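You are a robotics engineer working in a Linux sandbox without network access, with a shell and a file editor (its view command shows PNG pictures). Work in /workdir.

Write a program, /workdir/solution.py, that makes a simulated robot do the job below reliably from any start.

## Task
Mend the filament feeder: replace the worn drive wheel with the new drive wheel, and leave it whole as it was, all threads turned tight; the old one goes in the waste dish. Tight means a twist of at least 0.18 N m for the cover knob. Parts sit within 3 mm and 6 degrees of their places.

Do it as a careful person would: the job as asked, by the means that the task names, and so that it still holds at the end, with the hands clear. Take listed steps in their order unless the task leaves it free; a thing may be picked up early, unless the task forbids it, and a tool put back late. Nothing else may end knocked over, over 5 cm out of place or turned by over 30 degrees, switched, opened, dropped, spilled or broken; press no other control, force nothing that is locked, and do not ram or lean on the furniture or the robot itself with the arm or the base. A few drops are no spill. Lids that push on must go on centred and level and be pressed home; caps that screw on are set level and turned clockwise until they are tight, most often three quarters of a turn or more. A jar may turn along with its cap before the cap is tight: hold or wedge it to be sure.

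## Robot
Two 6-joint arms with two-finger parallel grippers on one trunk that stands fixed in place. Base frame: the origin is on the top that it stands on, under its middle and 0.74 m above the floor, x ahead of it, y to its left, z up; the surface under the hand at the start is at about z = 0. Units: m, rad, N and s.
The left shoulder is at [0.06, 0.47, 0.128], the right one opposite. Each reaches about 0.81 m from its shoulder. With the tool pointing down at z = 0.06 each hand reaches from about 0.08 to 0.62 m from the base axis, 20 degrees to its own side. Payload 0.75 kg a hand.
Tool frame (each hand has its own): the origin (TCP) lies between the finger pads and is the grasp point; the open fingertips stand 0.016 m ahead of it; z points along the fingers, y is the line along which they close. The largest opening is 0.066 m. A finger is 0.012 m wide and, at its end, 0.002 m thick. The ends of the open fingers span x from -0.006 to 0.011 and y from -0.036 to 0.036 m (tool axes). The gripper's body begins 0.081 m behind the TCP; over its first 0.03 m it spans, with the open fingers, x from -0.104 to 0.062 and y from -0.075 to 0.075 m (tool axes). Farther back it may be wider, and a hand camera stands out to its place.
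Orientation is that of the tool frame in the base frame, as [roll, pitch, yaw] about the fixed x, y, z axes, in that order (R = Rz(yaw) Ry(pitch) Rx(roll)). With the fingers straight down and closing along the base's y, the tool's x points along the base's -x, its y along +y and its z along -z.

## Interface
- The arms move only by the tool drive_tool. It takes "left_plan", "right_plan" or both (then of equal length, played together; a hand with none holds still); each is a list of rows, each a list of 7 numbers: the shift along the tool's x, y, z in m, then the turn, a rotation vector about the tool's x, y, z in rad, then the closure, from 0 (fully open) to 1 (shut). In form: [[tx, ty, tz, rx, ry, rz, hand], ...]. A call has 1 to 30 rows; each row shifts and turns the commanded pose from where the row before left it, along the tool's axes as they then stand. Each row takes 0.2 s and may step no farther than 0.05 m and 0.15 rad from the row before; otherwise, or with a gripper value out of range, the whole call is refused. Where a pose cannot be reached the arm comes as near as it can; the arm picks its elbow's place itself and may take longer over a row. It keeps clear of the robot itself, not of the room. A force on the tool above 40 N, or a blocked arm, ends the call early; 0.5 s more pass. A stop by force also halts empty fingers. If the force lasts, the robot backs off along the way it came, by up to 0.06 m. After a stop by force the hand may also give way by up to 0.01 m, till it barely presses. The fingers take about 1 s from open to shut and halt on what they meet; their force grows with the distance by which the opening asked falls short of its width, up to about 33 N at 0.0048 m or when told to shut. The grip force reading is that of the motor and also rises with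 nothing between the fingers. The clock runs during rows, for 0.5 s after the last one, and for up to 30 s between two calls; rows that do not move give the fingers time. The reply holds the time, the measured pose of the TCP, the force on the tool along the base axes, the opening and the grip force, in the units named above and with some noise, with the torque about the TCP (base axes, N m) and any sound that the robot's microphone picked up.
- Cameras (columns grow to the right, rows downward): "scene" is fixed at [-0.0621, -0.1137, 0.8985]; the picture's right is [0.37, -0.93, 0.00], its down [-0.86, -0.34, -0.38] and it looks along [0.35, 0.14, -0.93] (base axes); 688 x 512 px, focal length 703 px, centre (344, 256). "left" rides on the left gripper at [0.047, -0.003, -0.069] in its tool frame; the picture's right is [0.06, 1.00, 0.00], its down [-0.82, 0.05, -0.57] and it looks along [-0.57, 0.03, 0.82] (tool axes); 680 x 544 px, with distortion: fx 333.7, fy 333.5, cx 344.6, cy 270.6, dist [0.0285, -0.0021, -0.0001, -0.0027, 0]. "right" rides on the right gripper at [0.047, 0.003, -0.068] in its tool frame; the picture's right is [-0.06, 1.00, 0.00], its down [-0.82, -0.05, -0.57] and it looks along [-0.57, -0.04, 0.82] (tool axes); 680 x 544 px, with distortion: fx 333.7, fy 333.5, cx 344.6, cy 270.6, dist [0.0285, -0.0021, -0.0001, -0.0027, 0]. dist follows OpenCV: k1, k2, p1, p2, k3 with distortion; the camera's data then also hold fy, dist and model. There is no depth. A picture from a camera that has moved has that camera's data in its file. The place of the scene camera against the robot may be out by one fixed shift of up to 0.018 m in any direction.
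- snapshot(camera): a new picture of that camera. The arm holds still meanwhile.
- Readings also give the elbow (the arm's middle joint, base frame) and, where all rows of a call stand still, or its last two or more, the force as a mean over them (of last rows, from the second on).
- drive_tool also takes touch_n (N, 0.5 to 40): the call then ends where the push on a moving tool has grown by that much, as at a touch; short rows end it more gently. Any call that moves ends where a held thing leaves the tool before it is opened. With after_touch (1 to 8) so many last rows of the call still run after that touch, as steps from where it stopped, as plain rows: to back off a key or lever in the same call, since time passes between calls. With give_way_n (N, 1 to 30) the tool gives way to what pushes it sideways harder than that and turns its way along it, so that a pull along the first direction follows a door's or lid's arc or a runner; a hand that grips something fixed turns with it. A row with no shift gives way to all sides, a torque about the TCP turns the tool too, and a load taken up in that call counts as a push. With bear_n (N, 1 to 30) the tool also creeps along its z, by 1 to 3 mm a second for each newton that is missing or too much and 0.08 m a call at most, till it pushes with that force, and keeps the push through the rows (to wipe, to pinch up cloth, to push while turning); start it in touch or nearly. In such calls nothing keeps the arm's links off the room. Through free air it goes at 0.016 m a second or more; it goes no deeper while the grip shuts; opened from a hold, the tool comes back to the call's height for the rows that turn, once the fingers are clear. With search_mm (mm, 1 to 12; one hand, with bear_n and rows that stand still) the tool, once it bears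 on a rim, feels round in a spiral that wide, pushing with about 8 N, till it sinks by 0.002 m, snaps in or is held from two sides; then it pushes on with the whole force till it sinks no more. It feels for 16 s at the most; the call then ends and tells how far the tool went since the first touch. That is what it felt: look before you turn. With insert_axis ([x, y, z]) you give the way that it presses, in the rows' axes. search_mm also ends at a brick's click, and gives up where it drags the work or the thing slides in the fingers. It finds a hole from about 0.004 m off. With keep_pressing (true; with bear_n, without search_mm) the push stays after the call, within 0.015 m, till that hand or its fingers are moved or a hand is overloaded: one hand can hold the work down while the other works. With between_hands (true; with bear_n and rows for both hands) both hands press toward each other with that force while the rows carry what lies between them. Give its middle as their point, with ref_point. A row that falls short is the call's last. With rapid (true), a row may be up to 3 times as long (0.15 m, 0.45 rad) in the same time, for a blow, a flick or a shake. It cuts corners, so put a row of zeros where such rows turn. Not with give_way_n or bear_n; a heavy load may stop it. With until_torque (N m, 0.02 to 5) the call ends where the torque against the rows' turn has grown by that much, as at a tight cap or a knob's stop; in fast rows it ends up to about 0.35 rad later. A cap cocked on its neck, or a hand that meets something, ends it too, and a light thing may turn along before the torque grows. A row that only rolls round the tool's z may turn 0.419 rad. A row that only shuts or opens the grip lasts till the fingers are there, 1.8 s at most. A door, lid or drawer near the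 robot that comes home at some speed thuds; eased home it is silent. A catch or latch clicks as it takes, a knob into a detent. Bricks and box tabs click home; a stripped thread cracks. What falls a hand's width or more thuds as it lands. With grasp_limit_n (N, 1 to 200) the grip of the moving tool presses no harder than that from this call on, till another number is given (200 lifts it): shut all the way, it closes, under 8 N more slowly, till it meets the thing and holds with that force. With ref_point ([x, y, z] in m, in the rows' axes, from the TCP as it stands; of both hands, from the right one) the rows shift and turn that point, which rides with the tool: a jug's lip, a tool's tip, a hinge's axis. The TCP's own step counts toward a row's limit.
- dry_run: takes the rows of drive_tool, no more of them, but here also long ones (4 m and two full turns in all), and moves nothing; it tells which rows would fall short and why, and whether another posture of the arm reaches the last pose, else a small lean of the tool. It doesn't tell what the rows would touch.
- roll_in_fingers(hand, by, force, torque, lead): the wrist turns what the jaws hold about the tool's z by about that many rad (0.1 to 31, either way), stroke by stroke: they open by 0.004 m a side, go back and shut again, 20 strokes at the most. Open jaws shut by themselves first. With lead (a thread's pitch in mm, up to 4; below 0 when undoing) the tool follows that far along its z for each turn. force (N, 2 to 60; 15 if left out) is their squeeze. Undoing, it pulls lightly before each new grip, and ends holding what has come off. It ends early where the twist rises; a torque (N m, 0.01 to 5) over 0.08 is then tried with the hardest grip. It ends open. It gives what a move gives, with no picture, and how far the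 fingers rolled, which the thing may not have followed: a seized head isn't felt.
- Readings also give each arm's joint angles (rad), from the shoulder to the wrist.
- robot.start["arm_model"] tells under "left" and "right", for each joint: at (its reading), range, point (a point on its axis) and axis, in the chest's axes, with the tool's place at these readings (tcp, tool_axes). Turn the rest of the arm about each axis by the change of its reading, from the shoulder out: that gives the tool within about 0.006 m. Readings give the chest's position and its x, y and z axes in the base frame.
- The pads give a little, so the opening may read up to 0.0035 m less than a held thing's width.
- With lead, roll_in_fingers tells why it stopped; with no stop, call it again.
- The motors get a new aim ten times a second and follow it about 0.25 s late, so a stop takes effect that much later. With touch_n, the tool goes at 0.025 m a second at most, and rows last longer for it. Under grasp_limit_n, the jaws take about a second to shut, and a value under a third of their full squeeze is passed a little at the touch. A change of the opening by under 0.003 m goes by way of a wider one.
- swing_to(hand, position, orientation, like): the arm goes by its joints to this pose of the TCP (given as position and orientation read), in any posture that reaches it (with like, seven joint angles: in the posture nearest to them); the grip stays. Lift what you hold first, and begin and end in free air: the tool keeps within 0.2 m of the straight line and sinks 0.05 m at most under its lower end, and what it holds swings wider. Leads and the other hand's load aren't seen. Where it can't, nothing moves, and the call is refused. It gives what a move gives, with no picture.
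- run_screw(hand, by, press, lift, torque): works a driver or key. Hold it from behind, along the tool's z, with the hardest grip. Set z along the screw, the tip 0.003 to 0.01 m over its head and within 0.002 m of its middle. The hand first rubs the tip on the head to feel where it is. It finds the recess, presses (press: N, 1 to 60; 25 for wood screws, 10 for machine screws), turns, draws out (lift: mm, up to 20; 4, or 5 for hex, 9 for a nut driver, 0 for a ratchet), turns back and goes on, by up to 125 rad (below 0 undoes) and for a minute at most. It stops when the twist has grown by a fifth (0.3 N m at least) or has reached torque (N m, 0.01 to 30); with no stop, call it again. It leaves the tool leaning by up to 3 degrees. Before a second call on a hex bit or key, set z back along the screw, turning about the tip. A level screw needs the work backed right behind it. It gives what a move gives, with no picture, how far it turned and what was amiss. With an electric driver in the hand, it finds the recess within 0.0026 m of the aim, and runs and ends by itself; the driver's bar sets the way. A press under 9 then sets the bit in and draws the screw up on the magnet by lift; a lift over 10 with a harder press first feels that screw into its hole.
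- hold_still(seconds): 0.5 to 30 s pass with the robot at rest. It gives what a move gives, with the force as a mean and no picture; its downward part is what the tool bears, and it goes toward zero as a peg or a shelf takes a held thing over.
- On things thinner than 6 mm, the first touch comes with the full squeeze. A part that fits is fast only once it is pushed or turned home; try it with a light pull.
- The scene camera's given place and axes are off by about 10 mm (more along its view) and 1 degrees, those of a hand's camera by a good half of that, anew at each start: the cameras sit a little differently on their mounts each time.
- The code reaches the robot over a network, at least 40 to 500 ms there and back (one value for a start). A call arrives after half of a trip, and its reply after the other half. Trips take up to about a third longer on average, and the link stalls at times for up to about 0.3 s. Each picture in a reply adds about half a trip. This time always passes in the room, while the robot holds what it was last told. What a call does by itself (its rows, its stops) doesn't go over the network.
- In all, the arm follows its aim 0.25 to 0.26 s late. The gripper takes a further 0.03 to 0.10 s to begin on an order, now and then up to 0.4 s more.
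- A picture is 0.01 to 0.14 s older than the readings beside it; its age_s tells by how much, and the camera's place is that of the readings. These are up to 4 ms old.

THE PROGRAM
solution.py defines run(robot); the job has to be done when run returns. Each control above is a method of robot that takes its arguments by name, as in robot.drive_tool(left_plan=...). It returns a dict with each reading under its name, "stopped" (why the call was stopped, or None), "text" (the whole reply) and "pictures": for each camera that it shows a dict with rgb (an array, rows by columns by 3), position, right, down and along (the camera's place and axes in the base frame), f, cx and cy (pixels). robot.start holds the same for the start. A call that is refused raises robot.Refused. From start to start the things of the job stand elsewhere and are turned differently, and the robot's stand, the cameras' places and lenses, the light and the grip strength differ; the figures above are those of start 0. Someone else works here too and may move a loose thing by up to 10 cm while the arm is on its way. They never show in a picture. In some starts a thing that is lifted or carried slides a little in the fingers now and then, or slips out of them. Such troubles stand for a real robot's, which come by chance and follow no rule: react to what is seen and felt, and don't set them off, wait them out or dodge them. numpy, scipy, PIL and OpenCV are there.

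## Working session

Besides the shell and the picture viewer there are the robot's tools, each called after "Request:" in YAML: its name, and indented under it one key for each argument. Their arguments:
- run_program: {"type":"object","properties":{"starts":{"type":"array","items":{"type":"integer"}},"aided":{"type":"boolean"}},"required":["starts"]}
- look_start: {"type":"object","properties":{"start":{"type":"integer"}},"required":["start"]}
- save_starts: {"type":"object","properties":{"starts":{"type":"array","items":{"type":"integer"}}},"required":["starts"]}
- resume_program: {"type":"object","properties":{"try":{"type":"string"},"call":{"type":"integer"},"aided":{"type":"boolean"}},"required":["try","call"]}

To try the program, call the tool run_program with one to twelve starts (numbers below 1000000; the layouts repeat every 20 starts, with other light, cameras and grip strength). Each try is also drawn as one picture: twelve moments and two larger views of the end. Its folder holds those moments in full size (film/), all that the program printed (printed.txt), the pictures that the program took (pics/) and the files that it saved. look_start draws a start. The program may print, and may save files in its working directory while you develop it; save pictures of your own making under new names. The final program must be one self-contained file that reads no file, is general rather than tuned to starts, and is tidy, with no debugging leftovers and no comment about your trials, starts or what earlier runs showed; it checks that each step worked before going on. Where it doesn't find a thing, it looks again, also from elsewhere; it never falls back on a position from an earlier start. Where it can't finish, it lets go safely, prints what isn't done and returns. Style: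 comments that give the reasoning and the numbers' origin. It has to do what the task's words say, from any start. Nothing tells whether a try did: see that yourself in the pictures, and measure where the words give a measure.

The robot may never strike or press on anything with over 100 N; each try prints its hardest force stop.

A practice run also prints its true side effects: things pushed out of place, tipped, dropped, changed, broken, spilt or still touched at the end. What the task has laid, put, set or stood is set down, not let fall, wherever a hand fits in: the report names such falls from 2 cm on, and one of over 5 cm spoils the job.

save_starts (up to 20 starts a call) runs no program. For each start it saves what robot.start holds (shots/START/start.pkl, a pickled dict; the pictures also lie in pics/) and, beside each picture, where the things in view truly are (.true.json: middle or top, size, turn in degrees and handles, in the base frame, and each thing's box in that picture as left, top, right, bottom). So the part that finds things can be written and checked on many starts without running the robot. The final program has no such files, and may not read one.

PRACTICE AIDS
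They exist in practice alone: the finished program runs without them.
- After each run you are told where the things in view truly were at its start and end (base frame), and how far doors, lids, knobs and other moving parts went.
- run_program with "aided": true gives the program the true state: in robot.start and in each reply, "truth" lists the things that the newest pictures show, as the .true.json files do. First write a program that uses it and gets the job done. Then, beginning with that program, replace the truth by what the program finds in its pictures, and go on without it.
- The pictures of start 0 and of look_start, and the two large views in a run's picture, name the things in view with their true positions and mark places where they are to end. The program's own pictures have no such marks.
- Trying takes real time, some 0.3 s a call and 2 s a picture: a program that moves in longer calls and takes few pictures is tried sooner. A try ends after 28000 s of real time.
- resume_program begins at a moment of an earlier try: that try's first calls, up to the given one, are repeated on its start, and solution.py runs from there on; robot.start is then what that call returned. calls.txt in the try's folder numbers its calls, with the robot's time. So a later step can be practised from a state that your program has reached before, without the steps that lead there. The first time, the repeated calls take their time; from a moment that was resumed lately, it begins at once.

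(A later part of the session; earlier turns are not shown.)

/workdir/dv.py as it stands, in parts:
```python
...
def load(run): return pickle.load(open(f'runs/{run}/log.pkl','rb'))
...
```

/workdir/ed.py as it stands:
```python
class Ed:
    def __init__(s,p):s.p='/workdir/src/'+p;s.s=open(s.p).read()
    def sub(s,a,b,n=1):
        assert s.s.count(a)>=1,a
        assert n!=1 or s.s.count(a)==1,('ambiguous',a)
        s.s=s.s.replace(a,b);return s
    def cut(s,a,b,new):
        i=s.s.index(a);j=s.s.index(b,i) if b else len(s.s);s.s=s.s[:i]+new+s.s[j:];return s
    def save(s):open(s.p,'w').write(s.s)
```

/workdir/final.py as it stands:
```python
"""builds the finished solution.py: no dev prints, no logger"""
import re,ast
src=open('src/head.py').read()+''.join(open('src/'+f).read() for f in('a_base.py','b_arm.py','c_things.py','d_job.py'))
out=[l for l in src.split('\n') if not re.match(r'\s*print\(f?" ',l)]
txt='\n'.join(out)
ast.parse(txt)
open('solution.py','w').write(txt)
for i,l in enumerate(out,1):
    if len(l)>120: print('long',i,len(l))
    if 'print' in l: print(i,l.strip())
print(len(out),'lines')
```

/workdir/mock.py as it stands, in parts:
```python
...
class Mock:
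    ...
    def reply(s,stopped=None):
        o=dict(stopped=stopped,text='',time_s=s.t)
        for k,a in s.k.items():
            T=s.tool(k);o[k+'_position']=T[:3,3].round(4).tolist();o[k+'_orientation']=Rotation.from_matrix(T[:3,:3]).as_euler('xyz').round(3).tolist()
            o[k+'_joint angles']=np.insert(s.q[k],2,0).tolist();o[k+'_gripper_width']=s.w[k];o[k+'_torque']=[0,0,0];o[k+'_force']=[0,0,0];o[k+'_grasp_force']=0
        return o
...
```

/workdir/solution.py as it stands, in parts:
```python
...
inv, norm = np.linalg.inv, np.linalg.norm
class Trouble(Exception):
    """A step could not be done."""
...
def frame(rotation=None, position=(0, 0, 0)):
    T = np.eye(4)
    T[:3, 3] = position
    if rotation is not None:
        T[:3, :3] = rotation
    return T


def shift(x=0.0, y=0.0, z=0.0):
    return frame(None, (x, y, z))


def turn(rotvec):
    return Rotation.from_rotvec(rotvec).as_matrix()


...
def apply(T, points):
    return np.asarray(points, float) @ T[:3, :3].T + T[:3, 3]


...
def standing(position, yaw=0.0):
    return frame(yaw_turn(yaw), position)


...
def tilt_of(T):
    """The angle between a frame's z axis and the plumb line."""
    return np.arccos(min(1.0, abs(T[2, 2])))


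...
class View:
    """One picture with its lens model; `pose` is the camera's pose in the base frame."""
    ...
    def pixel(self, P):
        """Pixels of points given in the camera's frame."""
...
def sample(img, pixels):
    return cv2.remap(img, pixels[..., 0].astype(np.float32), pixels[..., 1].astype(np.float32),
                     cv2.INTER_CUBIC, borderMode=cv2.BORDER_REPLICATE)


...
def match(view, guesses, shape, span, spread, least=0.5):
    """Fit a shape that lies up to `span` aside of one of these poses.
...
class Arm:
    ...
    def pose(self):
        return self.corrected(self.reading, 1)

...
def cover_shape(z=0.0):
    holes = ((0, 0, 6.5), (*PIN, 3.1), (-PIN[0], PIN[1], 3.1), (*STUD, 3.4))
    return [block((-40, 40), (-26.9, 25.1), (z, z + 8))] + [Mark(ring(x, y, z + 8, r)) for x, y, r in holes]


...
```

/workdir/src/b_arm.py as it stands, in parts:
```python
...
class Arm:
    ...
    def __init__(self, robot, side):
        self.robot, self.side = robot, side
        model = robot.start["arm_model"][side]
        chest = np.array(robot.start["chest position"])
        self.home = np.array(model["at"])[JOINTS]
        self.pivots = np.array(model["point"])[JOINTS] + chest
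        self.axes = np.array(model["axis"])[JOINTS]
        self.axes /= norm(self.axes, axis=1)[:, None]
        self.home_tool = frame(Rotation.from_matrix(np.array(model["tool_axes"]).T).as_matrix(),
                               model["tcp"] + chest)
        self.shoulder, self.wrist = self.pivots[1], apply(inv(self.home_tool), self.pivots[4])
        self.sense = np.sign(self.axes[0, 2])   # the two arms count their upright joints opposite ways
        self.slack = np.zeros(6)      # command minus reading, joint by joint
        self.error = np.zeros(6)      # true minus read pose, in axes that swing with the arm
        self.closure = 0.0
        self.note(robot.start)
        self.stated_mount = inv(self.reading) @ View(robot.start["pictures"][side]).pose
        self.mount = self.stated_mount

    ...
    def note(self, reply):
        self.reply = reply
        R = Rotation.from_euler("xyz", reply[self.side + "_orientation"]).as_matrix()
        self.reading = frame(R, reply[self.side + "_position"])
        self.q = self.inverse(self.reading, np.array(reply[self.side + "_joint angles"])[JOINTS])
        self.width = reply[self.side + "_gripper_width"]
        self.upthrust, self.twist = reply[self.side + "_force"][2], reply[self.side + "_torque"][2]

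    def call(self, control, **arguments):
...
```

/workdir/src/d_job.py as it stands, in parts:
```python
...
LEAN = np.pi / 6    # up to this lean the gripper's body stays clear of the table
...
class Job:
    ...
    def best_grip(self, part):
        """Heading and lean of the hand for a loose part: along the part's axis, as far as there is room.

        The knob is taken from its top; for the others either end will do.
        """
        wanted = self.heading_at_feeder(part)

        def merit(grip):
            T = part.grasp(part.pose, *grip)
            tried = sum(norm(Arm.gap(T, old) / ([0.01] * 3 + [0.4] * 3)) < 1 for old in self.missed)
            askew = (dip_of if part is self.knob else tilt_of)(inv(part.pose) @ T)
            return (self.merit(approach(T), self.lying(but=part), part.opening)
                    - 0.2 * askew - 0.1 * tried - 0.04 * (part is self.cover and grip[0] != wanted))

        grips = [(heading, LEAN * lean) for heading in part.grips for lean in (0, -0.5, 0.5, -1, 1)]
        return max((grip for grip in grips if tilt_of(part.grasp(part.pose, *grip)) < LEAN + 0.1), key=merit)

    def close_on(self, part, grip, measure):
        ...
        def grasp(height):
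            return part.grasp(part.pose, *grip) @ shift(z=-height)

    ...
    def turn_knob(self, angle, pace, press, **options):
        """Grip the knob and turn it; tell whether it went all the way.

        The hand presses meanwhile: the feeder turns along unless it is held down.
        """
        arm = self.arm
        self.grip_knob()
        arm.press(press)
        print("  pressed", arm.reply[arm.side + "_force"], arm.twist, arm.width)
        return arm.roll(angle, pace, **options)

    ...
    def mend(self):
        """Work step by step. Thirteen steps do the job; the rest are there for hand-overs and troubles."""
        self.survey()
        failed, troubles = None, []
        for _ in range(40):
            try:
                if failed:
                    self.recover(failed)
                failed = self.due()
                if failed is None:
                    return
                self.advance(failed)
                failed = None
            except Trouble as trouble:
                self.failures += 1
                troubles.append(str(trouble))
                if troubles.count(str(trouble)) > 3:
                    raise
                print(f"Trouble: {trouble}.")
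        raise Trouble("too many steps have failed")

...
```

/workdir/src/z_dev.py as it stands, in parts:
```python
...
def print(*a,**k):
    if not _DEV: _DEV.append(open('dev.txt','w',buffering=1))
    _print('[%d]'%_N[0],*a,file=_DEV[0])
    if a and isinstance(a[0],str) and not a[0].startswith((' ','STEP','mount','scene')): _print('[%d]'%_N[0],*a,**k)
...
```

```bash
cd /workdir && python3 - <<'E'
from ed import Ed
Ed('d_job.py').sub('''        grips = [(heading, LEAN * lean) for heading in part.grips for lean in (0, -0.5, 0.5, -1, 1)]
        return max((grip for grip in grips if tilt_of(part.grasp(part.pose, *grip)) < LEAN + 0.1), key=merit)
''','''        grips = [grip for grip in product(part.grips, LEAN * np.array([0, -0.5, 0.5, -1, 1]))
                 if tilt_of(part.grasp(part.pose, *grip)) < LEAN + 0.1]
        if not grips:
            raise Trouble(f"the {part.name} leans too steeply to be taken")
        return max(grips, key=merit)
''').sub('''        for _ in range(40):
''','''        for _ in range(50):
''').sub('''                if troubles.count(str(trouble)) > 3:
''','''                if troubles.count(str(trouble)) > 5:    # that often, it is no longer chance
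''').save()
E
python3 final.py; python3 -m pyflakes solution.py 2>&1 | head; python3 -m pycodestyle --max-line-length=120 solution.py 2>&1 | head -5; diff old/solution_049.py solution.py; cat tm.py | head -30
```

```text
1707 print(f"Trouble: {trouble}.")
1730 print(f"Giving up: {trouble}.")
1732 print("Not done: " + "; ".join(job.undone()) + "." if job.undone() else "Done.")
1733 lines
python3.13: No module named pyflakes
python3.13: No module named pycodestyle
1301,1302c1301,1305
<         grips = [(heading, LEAN * lean) for heading in part.grips for lean in (0, -0.5, 0.5, -1, 1)]
<         return max((grip for grip in grips if tilt_of(part.grasp(part.pose, *grip)) < LEAN + 0.1), key=merit)
---
>         grips = [grip for grip in product(part.grips, LEAN * np.array([0, -0.5, 0.5, -1, 1]))
>                  if tilt_of(part.grasp(part.pose, *grip)) < LEAN + 0.1]
>         if not grips:
>             raise Trouble(f"the {part.name} leans too steeply to be taken")
>         return max(grips, key=merit)
1690c1693
<         for _ in range(40):
---
>         for _ in range(50):
1702c1705
<                 if troubles.count(str(trouble)) > 3:
---
>                 if troubles.count(str(trouble)) > 5:    # that often, it is no longer chance
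import sys,mock,numpy as np,traceback
np.set_printoptions(precision=4,suppress=True,linewidth=160)
for st in map(int,[a for a in sys.argv[1:] if a.isdigit()]):
    ns={} if '-v' in sys.argv else {'print':lambda *a,**k:None}
    exec(compile(''.join(open('src/'+f).read() for f in('a_base.py','b_arm.py','c_things.py','d_job.py')),'solution.py','exec'),ns)
    m=mock.Mock(st,ns)
    for a in sys.argv[1:]:
        if '=' in a:exec(a,dict(ns,E=m.events))
    try:ns['run'](m)
    except Exception:traceback.print_exc()
    F=np.linalg.inv(m.W['feeder']);J=ns['Job'](m)
    print(st,'calls',m.n,'time %.0f'%m.t,'turns %.1f'%m.turns,{k:((F@m.W[k])[:3,3]*1000).round().tolist() for k in('new','cover','knob')},'worn',((np.linalg.inv(m.W['waste'])@m.W['worn'])[:3,3]*1000).round(),'pole %.3f'%ns['clearance']([t[2] for t in m.trace[::2]],[J.pole]),m.warn[:3],flush=True)
    if '-p' in sys.argv:
        c=[(ns['clearance']([t[2]],[J.pole]),t) for t in m.trace]
        last=None
        for v,t in c:
            if v<0.015 and t[0]!=last: last=t[0];print('   call',t[0],t[1],'%.3f'%min(a for a,b in c if b[0]==t[0]),t[2][:3,3],np.degrees(ns['heading_of'](t[2])).round())
```

```bash
cd /workdir && python3 - <<'E'
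import ast,collections,re
src=open('solution.py').read();t=ast.parse(src)
words=collections.Counter(re.findall(r'[A-Za-z_]\w*',src))
for n in ast.walk(t):
    if isinstance(n,(ast.FunctionDef,ast.ClassDef)) and words[n.name]<2: print('unused def',n.name)
    if isinstance(n,ast.FunctionDef):
        st={x.id for x in ast.walk(n) if isinstance(x,ast.Name) and isinstance(x.ctx,ast.Store)}|{a.arg for a in n.args.args+n.args.kwonlyargs}
        ld={x.id for x in ast.walk(n) if isinstance(x,ast.Name) and isinstance(x.ctx,ast.Load)}
        u=st-ld-{'_','self'}
        if u: print(n.name,u)
st={x.attr for x in ast.walk(t) if isinstance(x,ast.Attribute) and isinstance(x.ctx,ast.Store)}
ld={x.attr for x in ast.walk(t) if isinstance(x,ast.Attribute) and isinstance(x.ctx,ast.Load)}
print('attrs never read',st-ld)
for n in t.body:
    if isinstance(n,ast.Assign):
        for x in ast.walk(n.targets[0]):
            if isinstance(x,ast.Name) and words[x.id]<2: print('unused const',x.id)
E
grep -nE "open\(|pickle|truth|start [0-9]|trial|debug" solution.py
```

```text
shows {'eye'}
hides {'eye'}
gap_to {'points'}
attrs never read {'sense', 'twist'}
```

```bash
cd /workdir && grep -n "\.sense\|\.twist" src/*.py mock.py tm.py; python3 - <<'E'
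from ed import Ed
Ed('b_arm.py').sub('''        self.sense = np.sign(self.axes[0, 2])   # the two arms count their upright joints opposite ways
''','').sub('''        self.upthrust, self.twist = reply[self.side + "_force"][2], reply[self.side + "_torque"][2]
''','''        self.upthrust = reply[self.side + "_force"][2]
''').save()
Ed('d_job.py').sub('arm.reply[arm.side + "_force"], arm.twist, arm.width)','arm.reply[arm.side + "_force"], arm.width)').save()
E
grep -n "\.sense\|\.twist" src/*.py mock.py tm.py; python3 final.py; timeout 500 python3 tm.py 3 19
```

```text
src/b_arm.py:52:        self.sense = np.sign(self.axes[0, 2])   # the two arms count their upright joints opposite ways
src/b_arm.py:143:        self.upthrust, self.twist = reply[self.side + "_force"][2], reply[self.side + "_torque"][2]
src/d_job.py:730:        print("  pressed", arm.reply[arm.side + "_force"], arm.twist, arm.width)
1706 print(f"Trouble: {trouble}.")
1729 print(f"Giving up: {trouble}.")
1731 print("Not done: " + "; ".join(job.undone()) + "." if job.undone() else "Done.")
1732 lines
3 calls 451 time 650 turns 6.0 {'new': [-1.0, -0.0, 60.0], 'cover': [-0.0, 0.0, 78.0], 'knob': [0.0, -20.0, 86.0]} worn [ 3. -0.  4.] pole 0.019 []
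19 calls 480 time 693 turns 6.0 {'new': [0.0, 0.0, 60.0], 'cover': [0.0, -1.0, 78.0], 'knob': [-0.0, -20.0, 86.0]} worn [1. 2. 4.] pole 0.038 []
```

Request:
run_program:
  starts: [712,713,714,715,716,717,718,719,720,728,731,739]
  aided: false

```text
start 712: the program ran to its end; ended at 680 s after 487 calls; force stops 0; side effects: none; picture: runs/050_start712/film.png
truly, at the start (base frame, m): filament feeder middle [0.228, -0.024, 0.05], turned 139.0 degrees; new drive wheel middle [0.219, 0.183, 0.008], turned 71.0 degrees; feeder cover middle [0.228, -0.023, 0.082], turned 139.0 degrees; cover knob middle [0.241, -0.008, 0.092], turned 139.0 degrees; worn drive wheel middle [0.228, -0.024, 0.068], turned 139.0 degrees; waste top [0.302, -0.221, 0.004], turned 101.0 degrees; spares dish middle [0.309, 0.177, 0.007], turned 77.0 degrees; waste dish middle [0.302, -0.221, 0.011], turned 101.0 degrees
truly, at the end (base frame, m): filament feeder middle [0.228, -0.023, 0.05], turned 139.0 degrees; new drive wheel middle [0.228, -0.024, 0.068], turned -57.0 degrees; feeder cover middle [0.229, -0.023, 0.082], turned 138.0 degrees; cover knob middle [0.242, -0.008, 0.092], turned -101.0 degrees; worn drive wheel middle [0.304, -0.22, 0.012], turned 84.0 degrees; waste top [0.301, -0.219, 0.004], turned 101.0 degrees; waste dish middle [0.301, -0.219, 0.011], turned 101.0 degrees; spares dish middle [0.309, 0.177, 0.007], turned 77.0 degrees; cloth tray middle [0.062, -0.725, 0.013], turned 90.0 degrees
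Done.

start 713: the program ran to its end; ended at 717 s after 495 calls; force stops 0; side effects: none; picture: runs/050_start713/film.png
truly, at the start (base frame, m): filament feeder middle [0.36, -0.088, 0.05], turned 72.0 degrees; new drive wheel middle [0.128, 0.223, 0.008], turned 152.0 degrees; feeder cover middle [0.361, -0.088, 0.082], turned 72.0 degrees; cover knob middle [0.379, -0.094, 0.092], turned 72.0 degrees; worn drive wheel middle [0.36, -0.088, 0.068], turned 72.0 degrees; waste top [0.247, -0.253, 0.004], turned 68.0 degrees; spares dish middle [0.276, 0.187, 0.007], turned 73.0 degrees; waste dish middle [0.247, -0.253, 0.011], turned 68.0 degrees
truly, at the end (base frame, m): filament feeder middle [0.363, -0.089, 0.05], turned 73.0 degrees; new drive wheel middle [0.363, -0.088, 0.068], turned 29.0 degrees; feeder cover middle [0.364, -0.088, 0.082], turned 74.0 degrees; cover knob middle [0.382, -0.094, 0.092], turned -156.0 degrees; worn drive wheel middle [0.248, -0.248, 0.012], turned 83.0 degrees; waste top [0.247, -0.252, 0.004], turned 68.0 degrees; waste dish middle [0.247, -0.252, 0.011], turned 68.0 degrees; green wiping cloth middle [0.344, -0.732, 0.023], its own corners [[0.383, -0.837, 0.002], [0.379, -0.749, 0.001], [0.279, -0.653, 0.001], [0.372, -0.778, 0.024]], 18% lying open; spares dish middle [0.276, 0.187, 0.007], turned 73.0 degrees; cloth tray middle [0.062, -0.725, 0.013], turned 90.0 degrees
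Done.

start 714: the program ran to its end; ended at 800 s after 437 calls; force stops 0; side effects: none; picture: runs/050_start714/film.png
truly, at the start (base frame, m): filament feeder middle [0.277, -0.024, 0.05], turned 58.0 degrees; new drive wheel middle [0.125, 0.089, 0.008], turned -76.0 degrees; feeder cover middle [0.278, -0.025, 0.082], turned 58.0 degrees; cover knob middle [0.295, -0.035, 0.092], turned 58.0 degrees; worn drive wheel middle [0.277, -0.024, 0.068], turned 58.0 degrees; waste top [0.321, -0.25, 0.004], turned 93.0 degrees; waste dish middle [0.321, -0.25, 0.011], turned 93.0 degrees; spares dish middle [0.273, 0.245, 0.007], turned 113.0 degrees
truly, at the end (base frame, m): filament feeder middle [0.28, -0.025, 0.05], turned 59.0 degrees; new drive wheel middle [0.28, -0.025, 0.068], turned -19.0 degrees; feeder cover middle [0.281, -0.025, 0.082], turned 59.0 degrees; cover knob middle [0.297, -0.035, 0.092], turned 0.0 degrees; worn drive wheel middle [0.327, -0.245, 0.012], turned -92.0 degrees; waste top [0.323, -0.248, 0.004], turned 93.0 degrees; waste dish middle [0.323, -0.248, 0.011], turned 93.0 degrees; spares dish middle [0.273, 0.245, 0.007], turned 113.0 degrees
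Done.

start 715: the program ran to its end; ended at 775 s after 457 calls; force stops 0; side effects: none; picture: runs/050_start715/film.png
truly, at the start (base frame, m): filament feeder middle [0.251, -0.042, 0.05], turned 101.0 degrees; new drive wheel middle [0.356, -0.071, 0.008], turned 40.0 degrees; feeder cover middle [0.252, -0.042, 0.082], turned 101.0 degrees; cover knob middle [0.271, -0.038, 0.092], turned 101.0 degrees; worn drive wheel middle [0.251, -0.042, 0.068], turned 101.0 degrees; waste top [0.294, -0.251, 0.004], turned 82.0 degrees; spares dish middle [0.332, 0.169, 0.007], turned 103.0 degrees; waste dish middle [0.294, -0.251, 0.011], turned 82.0 degrees
truly, at the end (base frame, m): filament feeder middle [0.256, -0.044, 0.05], turned 99.0 degrees; new drive wheel middle [0.256, -0.044, 0.068], turned -25.0 degrees; feeder cover middle [0.257, -0.044, 0.082], turned 99.0 degrees; cover knob middle [0.277, -0.041, 0.092], turned 42.0 degrees; worn drive wheel middle [0.294, -0.249, 0.012], turned 81.0 degrees; waste top [0.294, -0.25, 0.004], turned 82.0 degrees; waste dish middle [0.294, -0.25, 0.011], turned 82.0 degrees; spares dish middle [0.332, 0.169, 0.007], turned 103.0 degrees
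Done.

start 716: the program ran to its end; ended at 653 s after 447 calls; force stops 0; side effects: none; picture: runs/050_start716/film.png
truly, at the start (base frame, m): filament feeder middle [0.229, -0.051, 0.05], turned 39.0 degrees; new drive wheel middle [0.339, 0.189, 0.008], turned 176.0 degrees; feeder cover middle [0.23, -0.052, 0.082], turned 39.0 degrees; cover knob middle [0.242, -0.067, 0.092], turned 39.0 degrees; worn drive wheel middle [0.229, -0.051, 0.068], turned 39.0 degrees; waste top [0.25, -0.217, 0.004], turned 67.0 degrees; spares dish middle [0.231, 0.167, 0.007], turned 61.0 degrees; waste dish middle [0.25, -0.217, 0.011], turned 67.0 degrees
truly, at the end (base frame, m): filament feeder middle [0.232, -0.053, 0.05], turned 39.0 degrees; new drive wheel middle [0.232, -0.054, 0.068], turned 157.0 degrees; feeder cover middle [0.232, -0.054, 0.082], turned 39.0 degrees; cover knob middle [0.244, -0.069, 0.092], turned -33.0 degrees; worn drive wheel middle [0.251, -0.216, 0.012], turned -113.0 degrees; waste top [0.25, -0.216, 0.004], turned 68.0 degrees; waste dish middle [0.25, -0.216, 0.011], turned 68.0 degrees; green wiping cloth middle [0.344, -0.732, 0.023], its own corners [[0.383, -0.837, 0.002], [0.379, -0.749, 0.001], [0.279, -0.653, 0.001], [0.372, -0.778, 0.024]], 18% lying open; spares dish middle [0.231, 0.167, 0.007], turned 61.0 degrees; cloth tray middle [0.062, -0.725, 0.013], turned 90.0 degrees
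Trouble: the cover is not where it was.
Done.

start 717: the program ran to its end; ended at 762 s after 507 calls; force stops 0; side effects: none; picture: runs/050_start717/film.png
truly, at the start (base frame, m): filament feeder middle [0.136, -0.071, 0.05], turned 72.0 degrees; new drive wheel middle [0.137, 0.093, 0.008], turned 44.0 degrees; feeder cover middle [0.137, -0.072, 0.082], turned 72.0 degrees; cover knob middle [0.155, -0.078, 0.092], turned 72.0 degrees; waste top [0.258, -0.227, 0.004], turned 103.0 degrees; waste dish middle [0.258, -0.227, 0.011], turned 103.0 degrees; spares dish middle [0.259, 0.185, 0.007], turned 118.0 degrees; green wiping cloth middle [0.294, -0.782, 0.023], its own corners [[0.333, -0.887, 0.002], [0.329, -0.799, 0.001], [0.229, -0.703, 0.001], [0.322, -0.828, 0.024]], 18% lying open
truly, at the end (base frame, m): filament feeder middle [0.138, -0.07, 0.05], turned 74.0 degrees; new drive wheel middle [0.138, -0.07, 0.068], turned -95.0 degrees; feeder cover middle [0.14, -0.07, 0.082], turned 74.0 degrees; cover knob middle [0.158, -0.076, 0.092], turned -178.0 degrees; worn drive wheel middle [0.257, -0.218, 0.012], turned 105.0 degrees; waste top [0.258, -0.227, 0.004], turned 103.0 degrees; waste dish middle [0.258, -0.227, 0.011], turned 103.0 degrees; spares dish middle [0.259, 0.185, 0.007], turned 118.0 degrees; green wiping cloth middle [0.294, -0.782, 0.023], its own corners [[0.333, -0.887, 0.002], [0.329, -0.799, 0.001], [0.229, -0.703, 0.001], [0.322, -0.828, 0.024]], 18% lying open; cloth tray middle [0.012, -0.775, 0.013], turned 90.0 degrees
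Done.

start 718: the program ran to its end; ended at 663 s after 439 calls; force stops 0; side effects: none; picture: runs/050_start718/film.png
truly, at the start (base frame, m): filament feeder middle [0.308, -0.013, 0.05], turned 108.0 degrees; new drive wheel middle [0.28, 0.18, 0.014], turned 58.0 degrees; feeder cover middle [0.309, -0.012, 0.082], turned 108.0 degrees; cover knob middle [0.328, -0.007, 0.092], turned 108.0 degrees; worn drive wheel middle [0.308, -0.013, 0.068], turned 108.0 degrees; waste top [0.261, -0.168, 0.004], turned 88.0 degrees; waste dish middle [0.261, -0.168, 0.011], turned 88.0 degrees; spares dish middle [0.298, 0.14, 0.007], turned 102.0 degrees
truly, at the end (base frame, m): filament feeder middle [0.311, -0.013, 0.05], turned 109.0 degrees; new drive wheel middle [0.311, -0.013, 0.068], turned -26.0 degrees; feeder cover middle [0.312, -0.012, 0.082], turned 109.0 degrees; cover knob middle [0.33, -0.006, 0.092], turned -46.0 degrees; worn drive wheel middle [0.262, -0.161, 0.012], turned 89.0 degrees; waste top [0.262, -0.167, 0.004], turned 88.0 degrees; waste dish middle [0.262, -0.167, 0.011], turned 88.0 degrees; spares dish middle [0.298, 0.14, 0.007], turned 102.0 degrees
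Done.

start 719: the program ran to its end; ended at 709 s after 521 calls; force stops 0; side effects: none; picture: runs/050_start719/film.png
truly, at the start (base frame, m): filament feeder middle [0.367, -0.028, 0.05], turned 122.0 degrees; new drive wheel middle [0.289, 0.228, 0.014], turned -78.0 degrees; feeder cover middle [0.368, -0.028, 0.082], turned 122.0 degrees; cover knob middle [0.385, -0.017, 0.092], turned 122.0 degrees; worn drive wheel middle [0.367, -0.028, 0.068], turned 122.0 degrees; waste top [0.3, -0.206, 0.004], turned 82.0 degrees; waste dish middle [0.3, -0.206, 0.011], turned 82.0 degrees; spares dish middle [0.3, 0.188, 0.007], turned 64.0 degrees
truly, at the end (base frame, m): filament feeder middle [0.368, -0.028, 0.05], turned 122.0 degrees; new drive wheel middle [0.368, -0.028, 0.068], turned -178.0 degrees; feeder cover middle [0.37, -0.027, 0.082], turned 122.0 degrees; cover knob middle [0.385, -0.017, 0.092], turned -9.0 degrees; worn drive wheel middle [0.302, -0.202, 0.012], turned 88.0 degrees; waste top [0.302, -0.206, 0.004], turned 82.0 degrees; waste dish middle [0.302, -0.206, 0.011], turned 82.0 degrees; spares dish middle [0.3, 0.188, 0.007], turned 64.0 degrees
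Trouble: the new wheel is not where it was.
Done.

start 720: the program ran to its end; ended at 714 s after 475 calls; force stops 0; side effects: none; picture: runs/050_start720/film.png
truly, at the start (base frame, m): filament feeder middle [0.204, 0.061, 0.05], turned 53.0 degrees; new drive wheel middle [0.347, 0.132, 0.008], turned 132.0 degrees; feeder cover middle [0.205, 0.06, 0.082], turned 53.0 degrees; cover knob middle [0.22, 0.048, 0.092], turned 53.0 degrees; worn drive wheel middle [0.204, 0.061, 0.068], turned 53.0 degrees; waste top [0.293, -0.105, 0.004], turned 18.0 degrees; waste dish middle [0.293, -0.105, 0.011], turned 18.0 degrees; spares dish middle [0.24, 0.253, 0.007], turned 99.0 degrees
truly, at the end (base frame, m): filament feeder middle [0.206, 0.059, 0.05], turned 51.0 degrees; new drive wheel middle [0.206, 0.059, 0.068], turned 145.0 degrees; feeder cover middle [0.206, 0.059, 0.082], turned -128.0 degrees; cover knob middle [0.222, 0.046, 0.092], turned -33.0 degrees; worn drive wheel middle [0.297, -0.105, 0.012], turned 18.0 degrees; waste top [0.294, -0.104, 0.004], turned 18.0 degrees; spares dish middle [0.238, 0.254, 0.007], turned 102.0 degrees; waste dish middle [0.294, -0.104, 0.011], turned 18.0 degrees
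Trouble: the left arm stopped: stopped in row 10 (left hand): the held thing left the tool; the commanded pose is now the measured one.
Done.

start 728: the program ran to its end; ended at 932 s after 604 calls; force stops 0; side effects: none; picture: runs/050_start728/film.png
truly, at the start (base frame, m): filament feeder middle [0.145, 0.0, 0.05], turned -55.0 degrees; new drive wheel middle [0.079, -0.213, 0.008], turned -143.0 degrees; feeder cover middle [0.144, 0.0, 0.082], turned -55.0 degrees; cover knob middle [0.128, -0.012, 0.092], turned -55.0 degrees; worn drive wheel middle [0.145, 0.0, 0.068], turned -55.0 degrees; waste top [0.141, 0.213, 0.004], turned -89.0 degrees; spares dish middle [0.212, -0.3, 0.007], turned -83.0 degrees; waste dish middle [0.141, 0.213, 0.011], turned -89.0 degrees
truly, at the end (base frame, m): filament feeder middle [0.133, 0.001, 0.05], turned -59.0 degrees; new drive wheel middle [0.133, 0.0, 0.068], turned 164.0 degrees; feeder cover middle [0.132, 0.0, 0.082], turned -60.0 degrees; cover knob middle [0.116, -0.01, 0.092], turned 10.0 degrees; worn drive wheel middle [0.148, 0.208, 0.012], turned -102.0 degrees; waste top [0.142, 0.209, 0.004], turned -89.0 degrees; spares dish middle [0.212, -0.3, 0.007], turned -83.0 degrees; waste dish middle [0.142, 0.209, 0.011], turned -89.0 degrees
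Done.

start 731: the program ran to its end; ended at 726 s after 476 calls; force stops 0; side effects: none; picture: runs/050_start731/film.png
truly, at the start (base frame, m): filament feeder middle [0.326, 0.031, 0.05], turned -50.0 degrees; new drive wheel middle [0.29, -0.163, 0.008], turned 20.0 degrees; feeder cover middle [0.325, 0.03, 0.082], turned -50.0 degrees; cover knob middle [0.31, 0.018, 0.092], turned -50.0 degrees; worn drive wheel middle [0.326, 0.031, 0.068], turned -50.0 degrees; waste top [0.13, 0.172, 0.004], turned -78.0 degrees; waste dish middle [0.13, 0.172, 0.011], turned -78.0 degrees; spares dish middle [0.174, -0.294, 0.007], turned -112.0 degrees
truly, at the end (base frame, m): filament feeder middle [0.325, 0.029, 0.05], turned -50.0 degrees; new drive wheel middle [0.325, 0.029, 0.068], turned -5.0 degrees; feeder cover middle [0.324, 0.028, 0.082], turned -50.0 degrees; cover knob middle [0.309, 0.016, 0.092], turned -121.0 degrees; worn drive wheel middle [0.131, 0.168, 0.012], turned 102.0 degrees; waste top [0.13, 0.172, 0.004], turned -78.0 degrees; spares dish middle [0.174, -0.294, 0.007], turned -112.0 degrees; waste dish middle [0.13, 0.172, 0.011], turned -78.0 degrees
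Trouble: the left arm stopped: stopped in row 5 (left hand): the held thing left the tool; the commanded pose is now the measured one.
Done.

start 739: the program ran to its end; ended at 878 s after 498 calls; force stops 0; side effects: none; picture: runs/050_start739/film.png
truly, at the start (base frame, m): filament feeder middle [0.367, -0.028, 0.05], turned 122.0 degrees; new drive wheel middle [0.289, 0.228, 0.014], turned -78.0 degrees; feeder cover middle [0.368, -0.028, 0.082], turned 122.0 degrees; cover knob middle [0.385, -0.017, 0.092], turned 122.0 degrees; worn drive wheel middle [0.367, -0.028, 0.068], turned 122.0 degrees; waste top [0.3, -0.206, 0.004], turned 82.0 degrees; spares dish middle [0.3, 0.188, 0.007], turned 64.0 degrees; waste dish middle [0.3, -0.206, 0.011], turned 82.0 degrees
truly, at the end (base frame, m): filament feeder middle [0.369, -0.028, 0.05], turned 123.0 degrees; new drive wheel middle [0.369, -0.028, 0.068], turned 166.0 degrees; feeder cover middle [0.37, -0.027, 0.082], turned 123.0 degrees; cover knob middle [0.386, -0.017, 0.092], turned 64.0 degrees; worn drive wheel middle [0.302, -0.201, 0.012], turned 87.0 degrees; waste top [0.301, -0.205, 0.004], turned 82.0 degrees; waste dish middle [0.301, -0.205, 0.011], turned 82.0 degrees; spares dish middle [0.3, 0.188, 0.007], turned 64.0 degrees; cloth tray middle [0.112, -0.725, 0.013], turned 90.0 degrees
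Done.
```

```bash
cd /workdir && cp solution.py old/solution_050.py && rm -rf old/src_14 && cp -r src old/src_14; grep snapshot runs/050_start720/calls.txt | awk '{printf "%s:%s ",$1,$2}'; ls runs/050_start720/pics | wc -l
```

```text
3:4.3 8:11.9 12:16.9 16:22.9 19:26.1 22:30.9 26:39.1 28:40.9 30:42.5 32:44.1 40:55.6 48:73.3 56:92.4 63:107.5 69:118.3 75:128.0 83:139.1 89:149.6 95:159.0 101:167.9 109:179.1 115:194.0 121:210.6 127:224.0 133:230.3 135:232.2 137:234.4 138:235.0 142:239.9 153:251.6 158:258.0 160:259.8 162:261.4 166:265.7 168:267.5 170:270.1 171:270.6 177:280.3 182:291.3 184:293.6 186:295.2 190:299.2 192:300.8 194:303.0 195:303.5 198:310.7 201:317.8 213:330.3 217:338.9 222:348.4 224:350.1 226:351.6 232:359.4 234:362.1 236:363.8 238:365.7 240:367.3 251:378.3 254:381.5 258:389.3 262:397.1 264:398.6 266:400.1 269:403.4 273:409.4 283:420.1 286:423.6 290:433.5 292:435.0 294:436.4 299:448.1 302:451.2 304:452.9 306:454.5 308:456.0 323:471.2 326:474.2 329:478.3 333:484.5 335:485.9 337:487.2 343:495.5 345:497.2 347:498.9 349:500.4 357:508.2 360:511.2 365:518.5 367:520.1 369:521.7 371:523.4 380:541.2 386:558.6 392:575.2 398:585.2 407:597.4 413:607.7 421:619.5 429:630.3 436:640.5 443:650.3 449:664.5 456:682.4 463:692.0 468:703.3 473:708.8 218
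```

View /workdir/runs/050_start720/film.png

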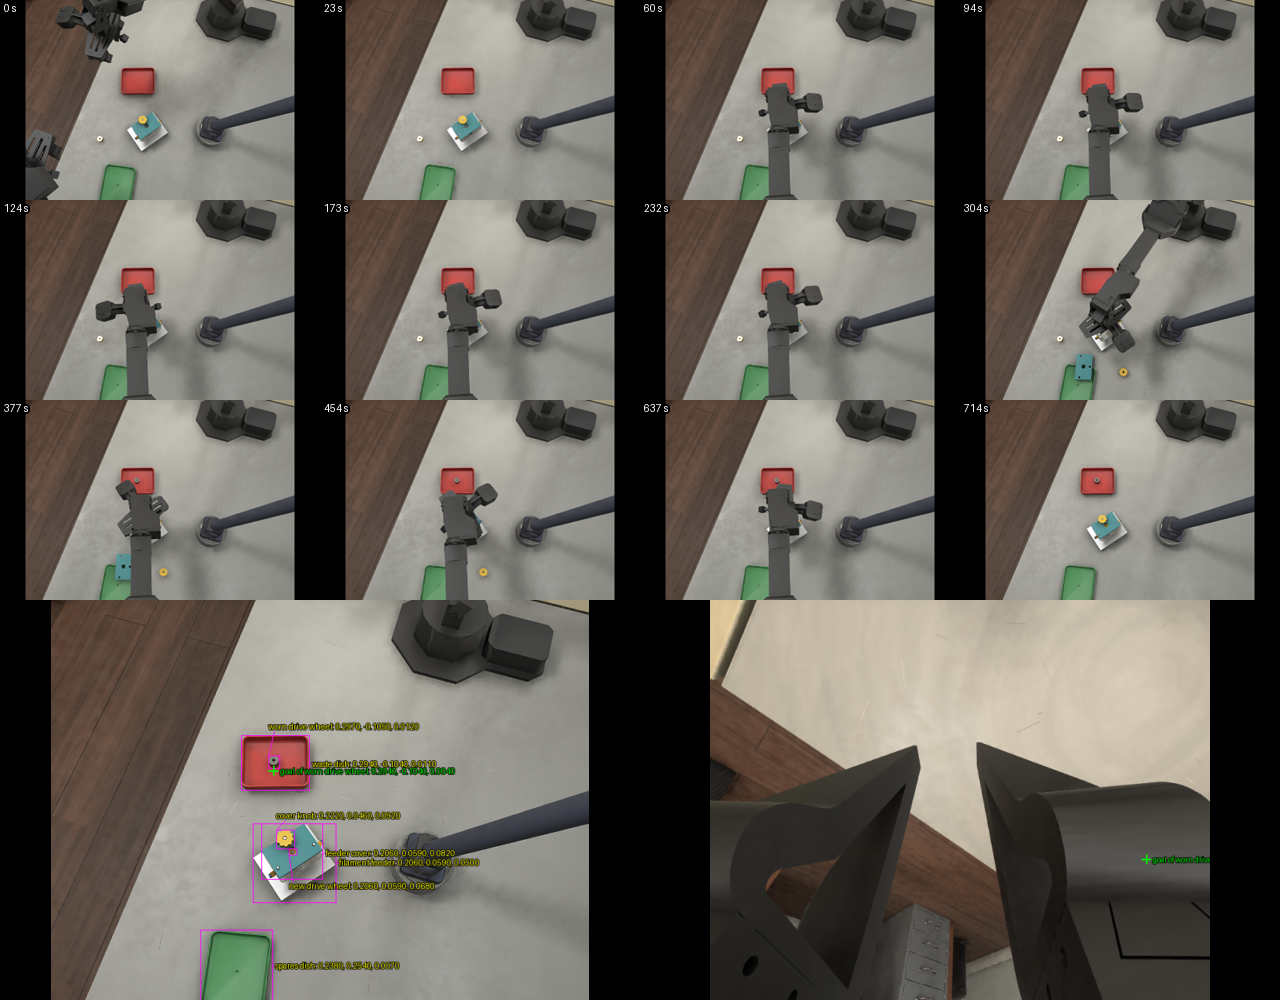

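```bash
cd /workdir && python3 - <<'E'
import glob,os
from PIL import Image, ImageDraw, ImageOps
run='050_start720'
calls=[l.split() for l in open(f'runs/{run}/calls.txt')]
snaps=[c for c in calls if c[3]=='snapshot']
pics=[p for p in sorted(glob.glob(f'runs/{run}/pics/*.png'),key=lambda p:int(os.path.basename(p).split('_')[0])) if not os.path.basename(p).startswith('000')]
d={int(c[0]):p for c,p in zip(snaps[len(snaps)-len(pics):],pics)}
im=Image.new('RGB',(1800,1400))
for i,n in enumerate([162,166,170,294,299,323]):
    q=Image.open(d[n]).crop((190,50,490,400)).resize((600,700),Image.LANCZOS);ImageDraw.Draw(q).text((5,5),str(n),fill=(255,255,0));im.paste(q,((i%3)*600,(i//3)*700))
im.save('my/a.png')
E
```

```text
(no output)
```

View /workdir/my/a.png

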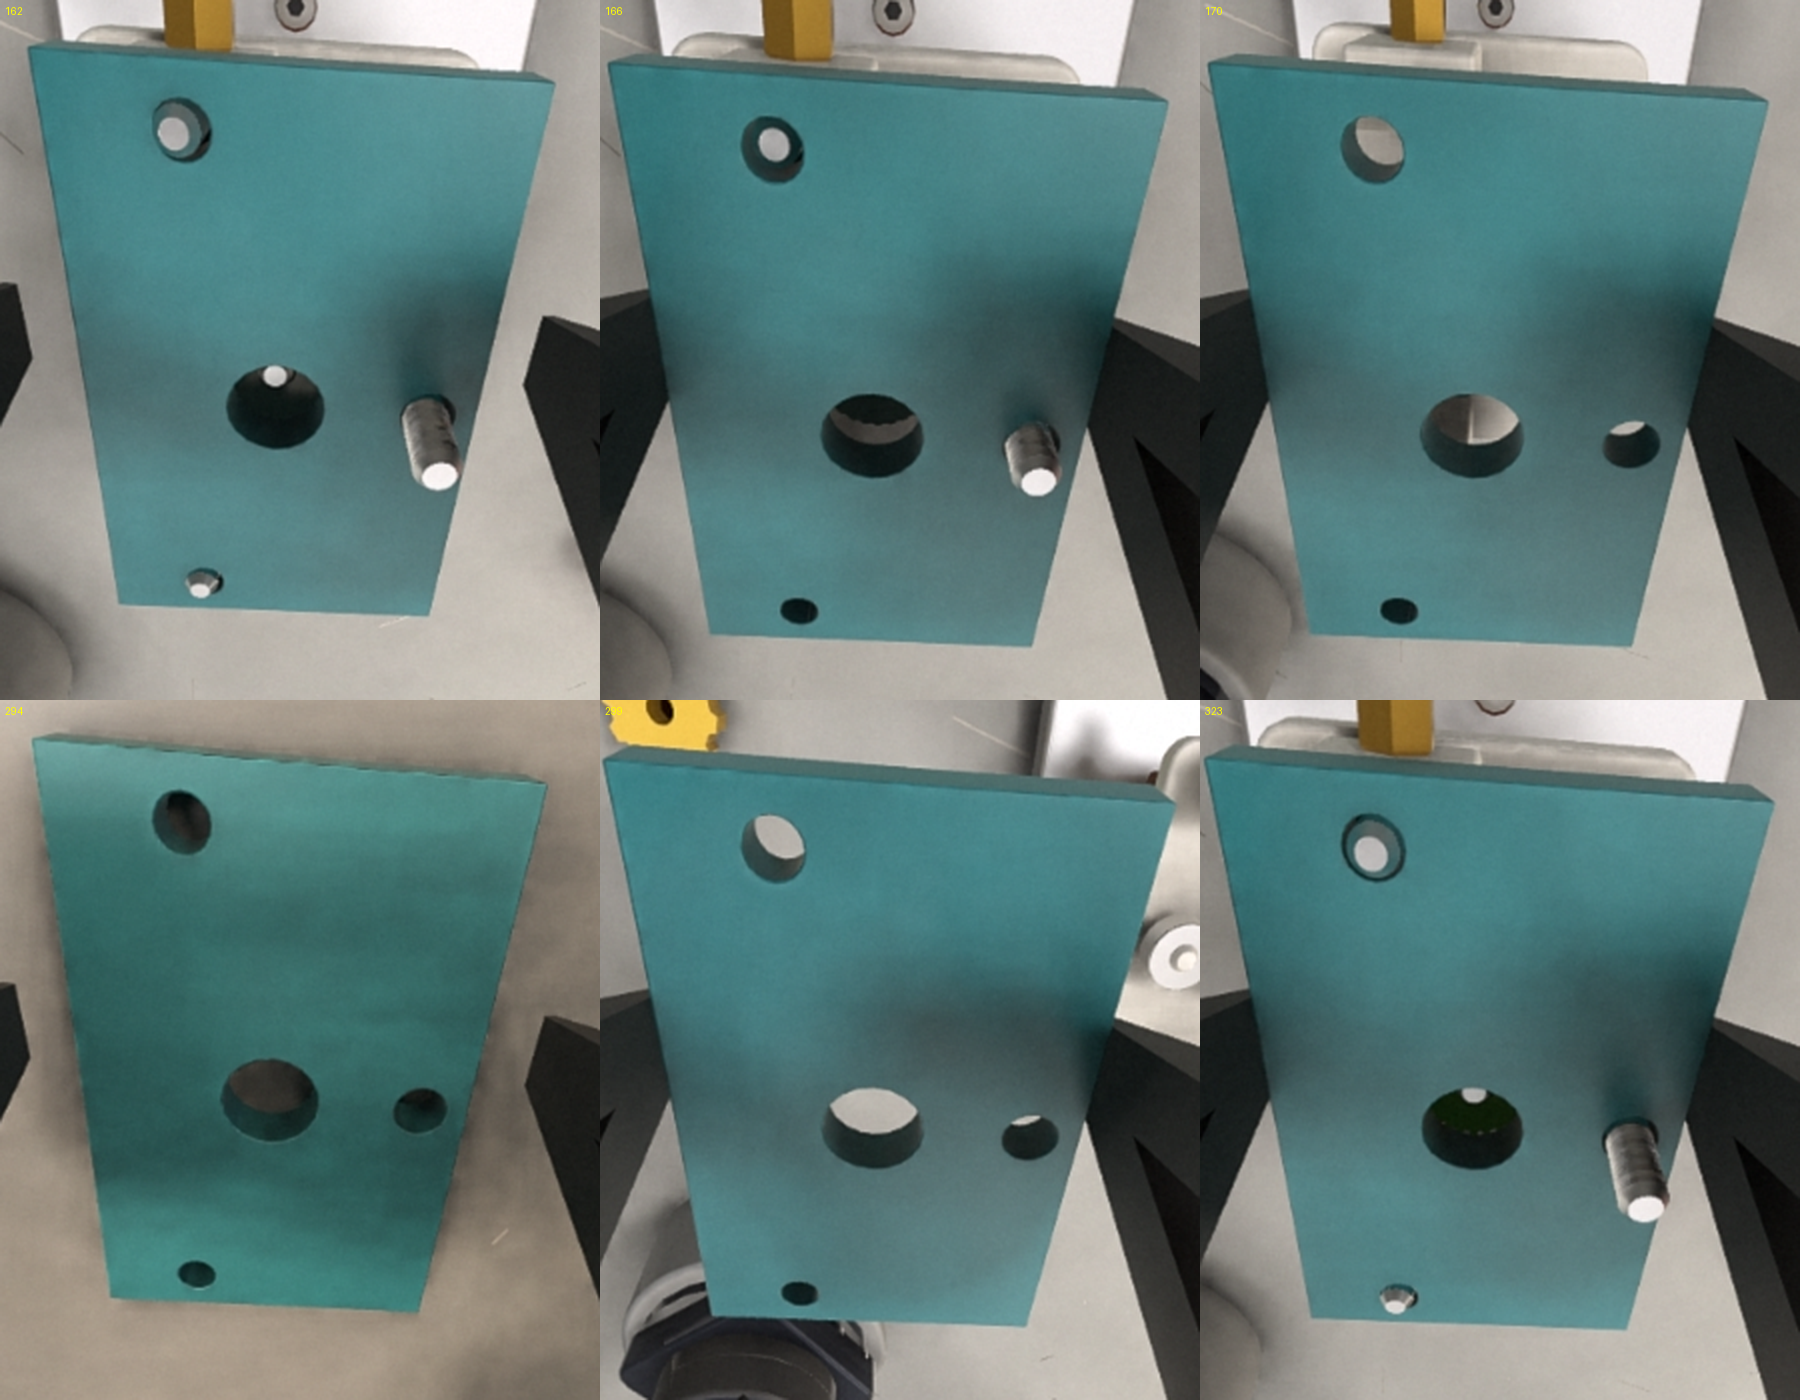

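```bash
cd /workdir && cat > face.py <<'E'
import glob,os,json,sys,cv2,numpy as np,importlib.util
from PIL import Image
sp=importlib.util.spec_from_file_location('S','solution.py');S=importlib.util.module_from_spec(sp);sp.loader.exec_module(S)
def pics_of(run):
    calls=[l.split() for l in open(f'runs/{run}/calls.txt')]
    snaps=[c for c in calls if c[3]=='snapshot']
    pics=[p for p in sorted(glob.glob(f'runs/{run}/pics/*.png'),key=lambda p:int(os.path.basename(p).split('_')[0])) if not os.path.basename(p).startswith('000')]
    return {int(c[0]):p for c,p in zip(snaps[len(snaps)-len(pics):],pics)}
def face(p):
    j=json.load(open(p[:-4]+'.json'));j['rgb']=np.array(Image.open(p).convert('RGB'))
    v=S.View(j);sh=S.cover_shape();best=(None,0)
    # guess: cover near the fingertips of a hand pointing down
    M=S.frame(S.Rotation.from_matrix(np.array([[0.06,1,0],[-.82,.05,-.57],[-.57,.03,.82]]).T).as_matrix(),[0.047,-0.003,-0.069])
    tool=v.pose@np.linalg.inv(M)
    gs=[tool@S.shift(-0.007,0,z)@S.frame(S.turn([np.pi,0,0]))@S.standing((0,0,0),y) for z in(0.012,0.018,0.024) for y in(0,np.pi)]
    T,share=S.match(v,gs,sh,0.012,[0.01]*3+[0.1]*3)
    xs,ys=np.meshgrid(np.arange(-39,39.01,.2),np.arange(-26,24.01,.2))
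    P=np.stack([xs,ys,np.full_like(xs,8)],-1)/1000
    px=v.pixel(S.apply(np.linalg.inv(v.pose)@T,P))
    return S.sample(j['rgb'].astype(np.float32),px),share
def band(im,a=2.5,b=12):
    g=np.log(im[...,1]+im[...,2]+5)
    xs,ys=np.meshgrid(np.arange(-39,39.01,.2),np.arange(-26,24.01,.2))
    m=np.ones_like(g)
    for x,y,r in((0,0,9),(33.5,10.5,6),(-33.5,10.5,6),(0,-20.4,6)): m[np.hypot(xs-x,ys-y)<r]=0
    bl=lambda s:cv2.GaussianBlur(g*m,(0,0),s)/(cv2.GaussianBlur(m,(0,0),s)+1e-6)
    return (bl(a)-bl(b))*m
if __name__=='__main__':
    run=sys.argv[1];d=pics_of(run);ns=list(map(int,sys.argv[2:]));B=[]
    for n in ns:
        f,s=face(d[n]);print(n,round(s,2));B.append(band(f))
    print(np.corrcoef([b.ravel() for b in B]).round(2))
    print(np.corrcoef([b.ravel() for b in B],[b[:,::-1].ravel() for b in B])[:len(B),len(B):].round(2))
    ims=[cv2.resize(np.clip(128+b*6000,0,255).astype(np.uint8),None,fx=1.5,fy=1.5) for b in B]
    while len(ims)%3: ims.append(0*ims[0])
    cv2.imwrite('my/a.png',np.vstack([np.hstack(ims[i:i+3]) for i in range(0,len(ims),3)]))
E
python3 face.py 050_start720 162 166 170 171 273 299 302 308 323
```

```text
162 0.94
166 0.96
170 0.95
171 0.21
273 0.93
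299 0.94
302 0.98
308 0.98
323 0.95
[[ 1.   -0.24  0.11   nan -0.05  0.08  0.08  0.09  0.34]
 [-0.24  1.    0.43   nan  0.1   0.31  0.37  0.35  0.11]
 [ 0.11  0.43  1.     nan -0.05  0.6   0.74  0.74  0.27]
 [  nan   nan   nan   nan   nan   nan   nan   nan   nan]
 [-0.05  0.1  -0.05   nan  1.   -0.09 -0.04 -0.05 -0.07]
 [ 0.08  0.31  0.6    nan -0.09  1.    0.56  0.56  0.21]
 [ 0.08  0.37  0.74   nan -0.04  0.56  1.    0.88  0.31]
 [ 0.09  0.35  0.74   nan -0.05  0.56  0.88  1.    0.33]
 [ 0.34  0.11  0.27   nan -0.07  0.21  0.31  0.33  1.  ]]
[[ 0.11  0.03 -0.03   nan  0.07 -0.01 -0.03 -0.03  0.03]
 [ 0.03  0.09  0.14   nan  0.27  0.11  0.13  0.14  0.02]
 [-0.03  0.14  0.01   nan  0.58 -0.06  0.01  0.01 -0.03]
 [  nan   nan   nan   nan   nan   nan   nan   nan   nan]
 [ 0.07  0.27  0.58   nan -0.09  0.6   0.58  0.61  0.2 ]
 [-0.01  0.11 -0.06   nan  0.6  -0.08 -0.03 -0.06 -0.14]
 [-0.03  0.13  0.01   nan  0.58 -0.03  0.07  0.05 -0.02]
 [-0.03  0.14  0.01   nan  0.61 -0.06  0.05  0.05 -0.02]
 [ 0.03  0.02 -0.03   nan  0.2  -0.14 -0.02 -0.02 -0.03]]/workdir/face.py:22: RuntimeWarning: invalid value encountered in log
  g=np.log(im[...,1]+im[...,2]+5)
/workdir/face.py:34: RuntimeWarning: invalid value encountered in cast
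  ims=[cv2.resize(np.clip(128+b*6000,0,255).astype(np.uint8),None,fx=1.5,fy=1.5) for b in B]
```

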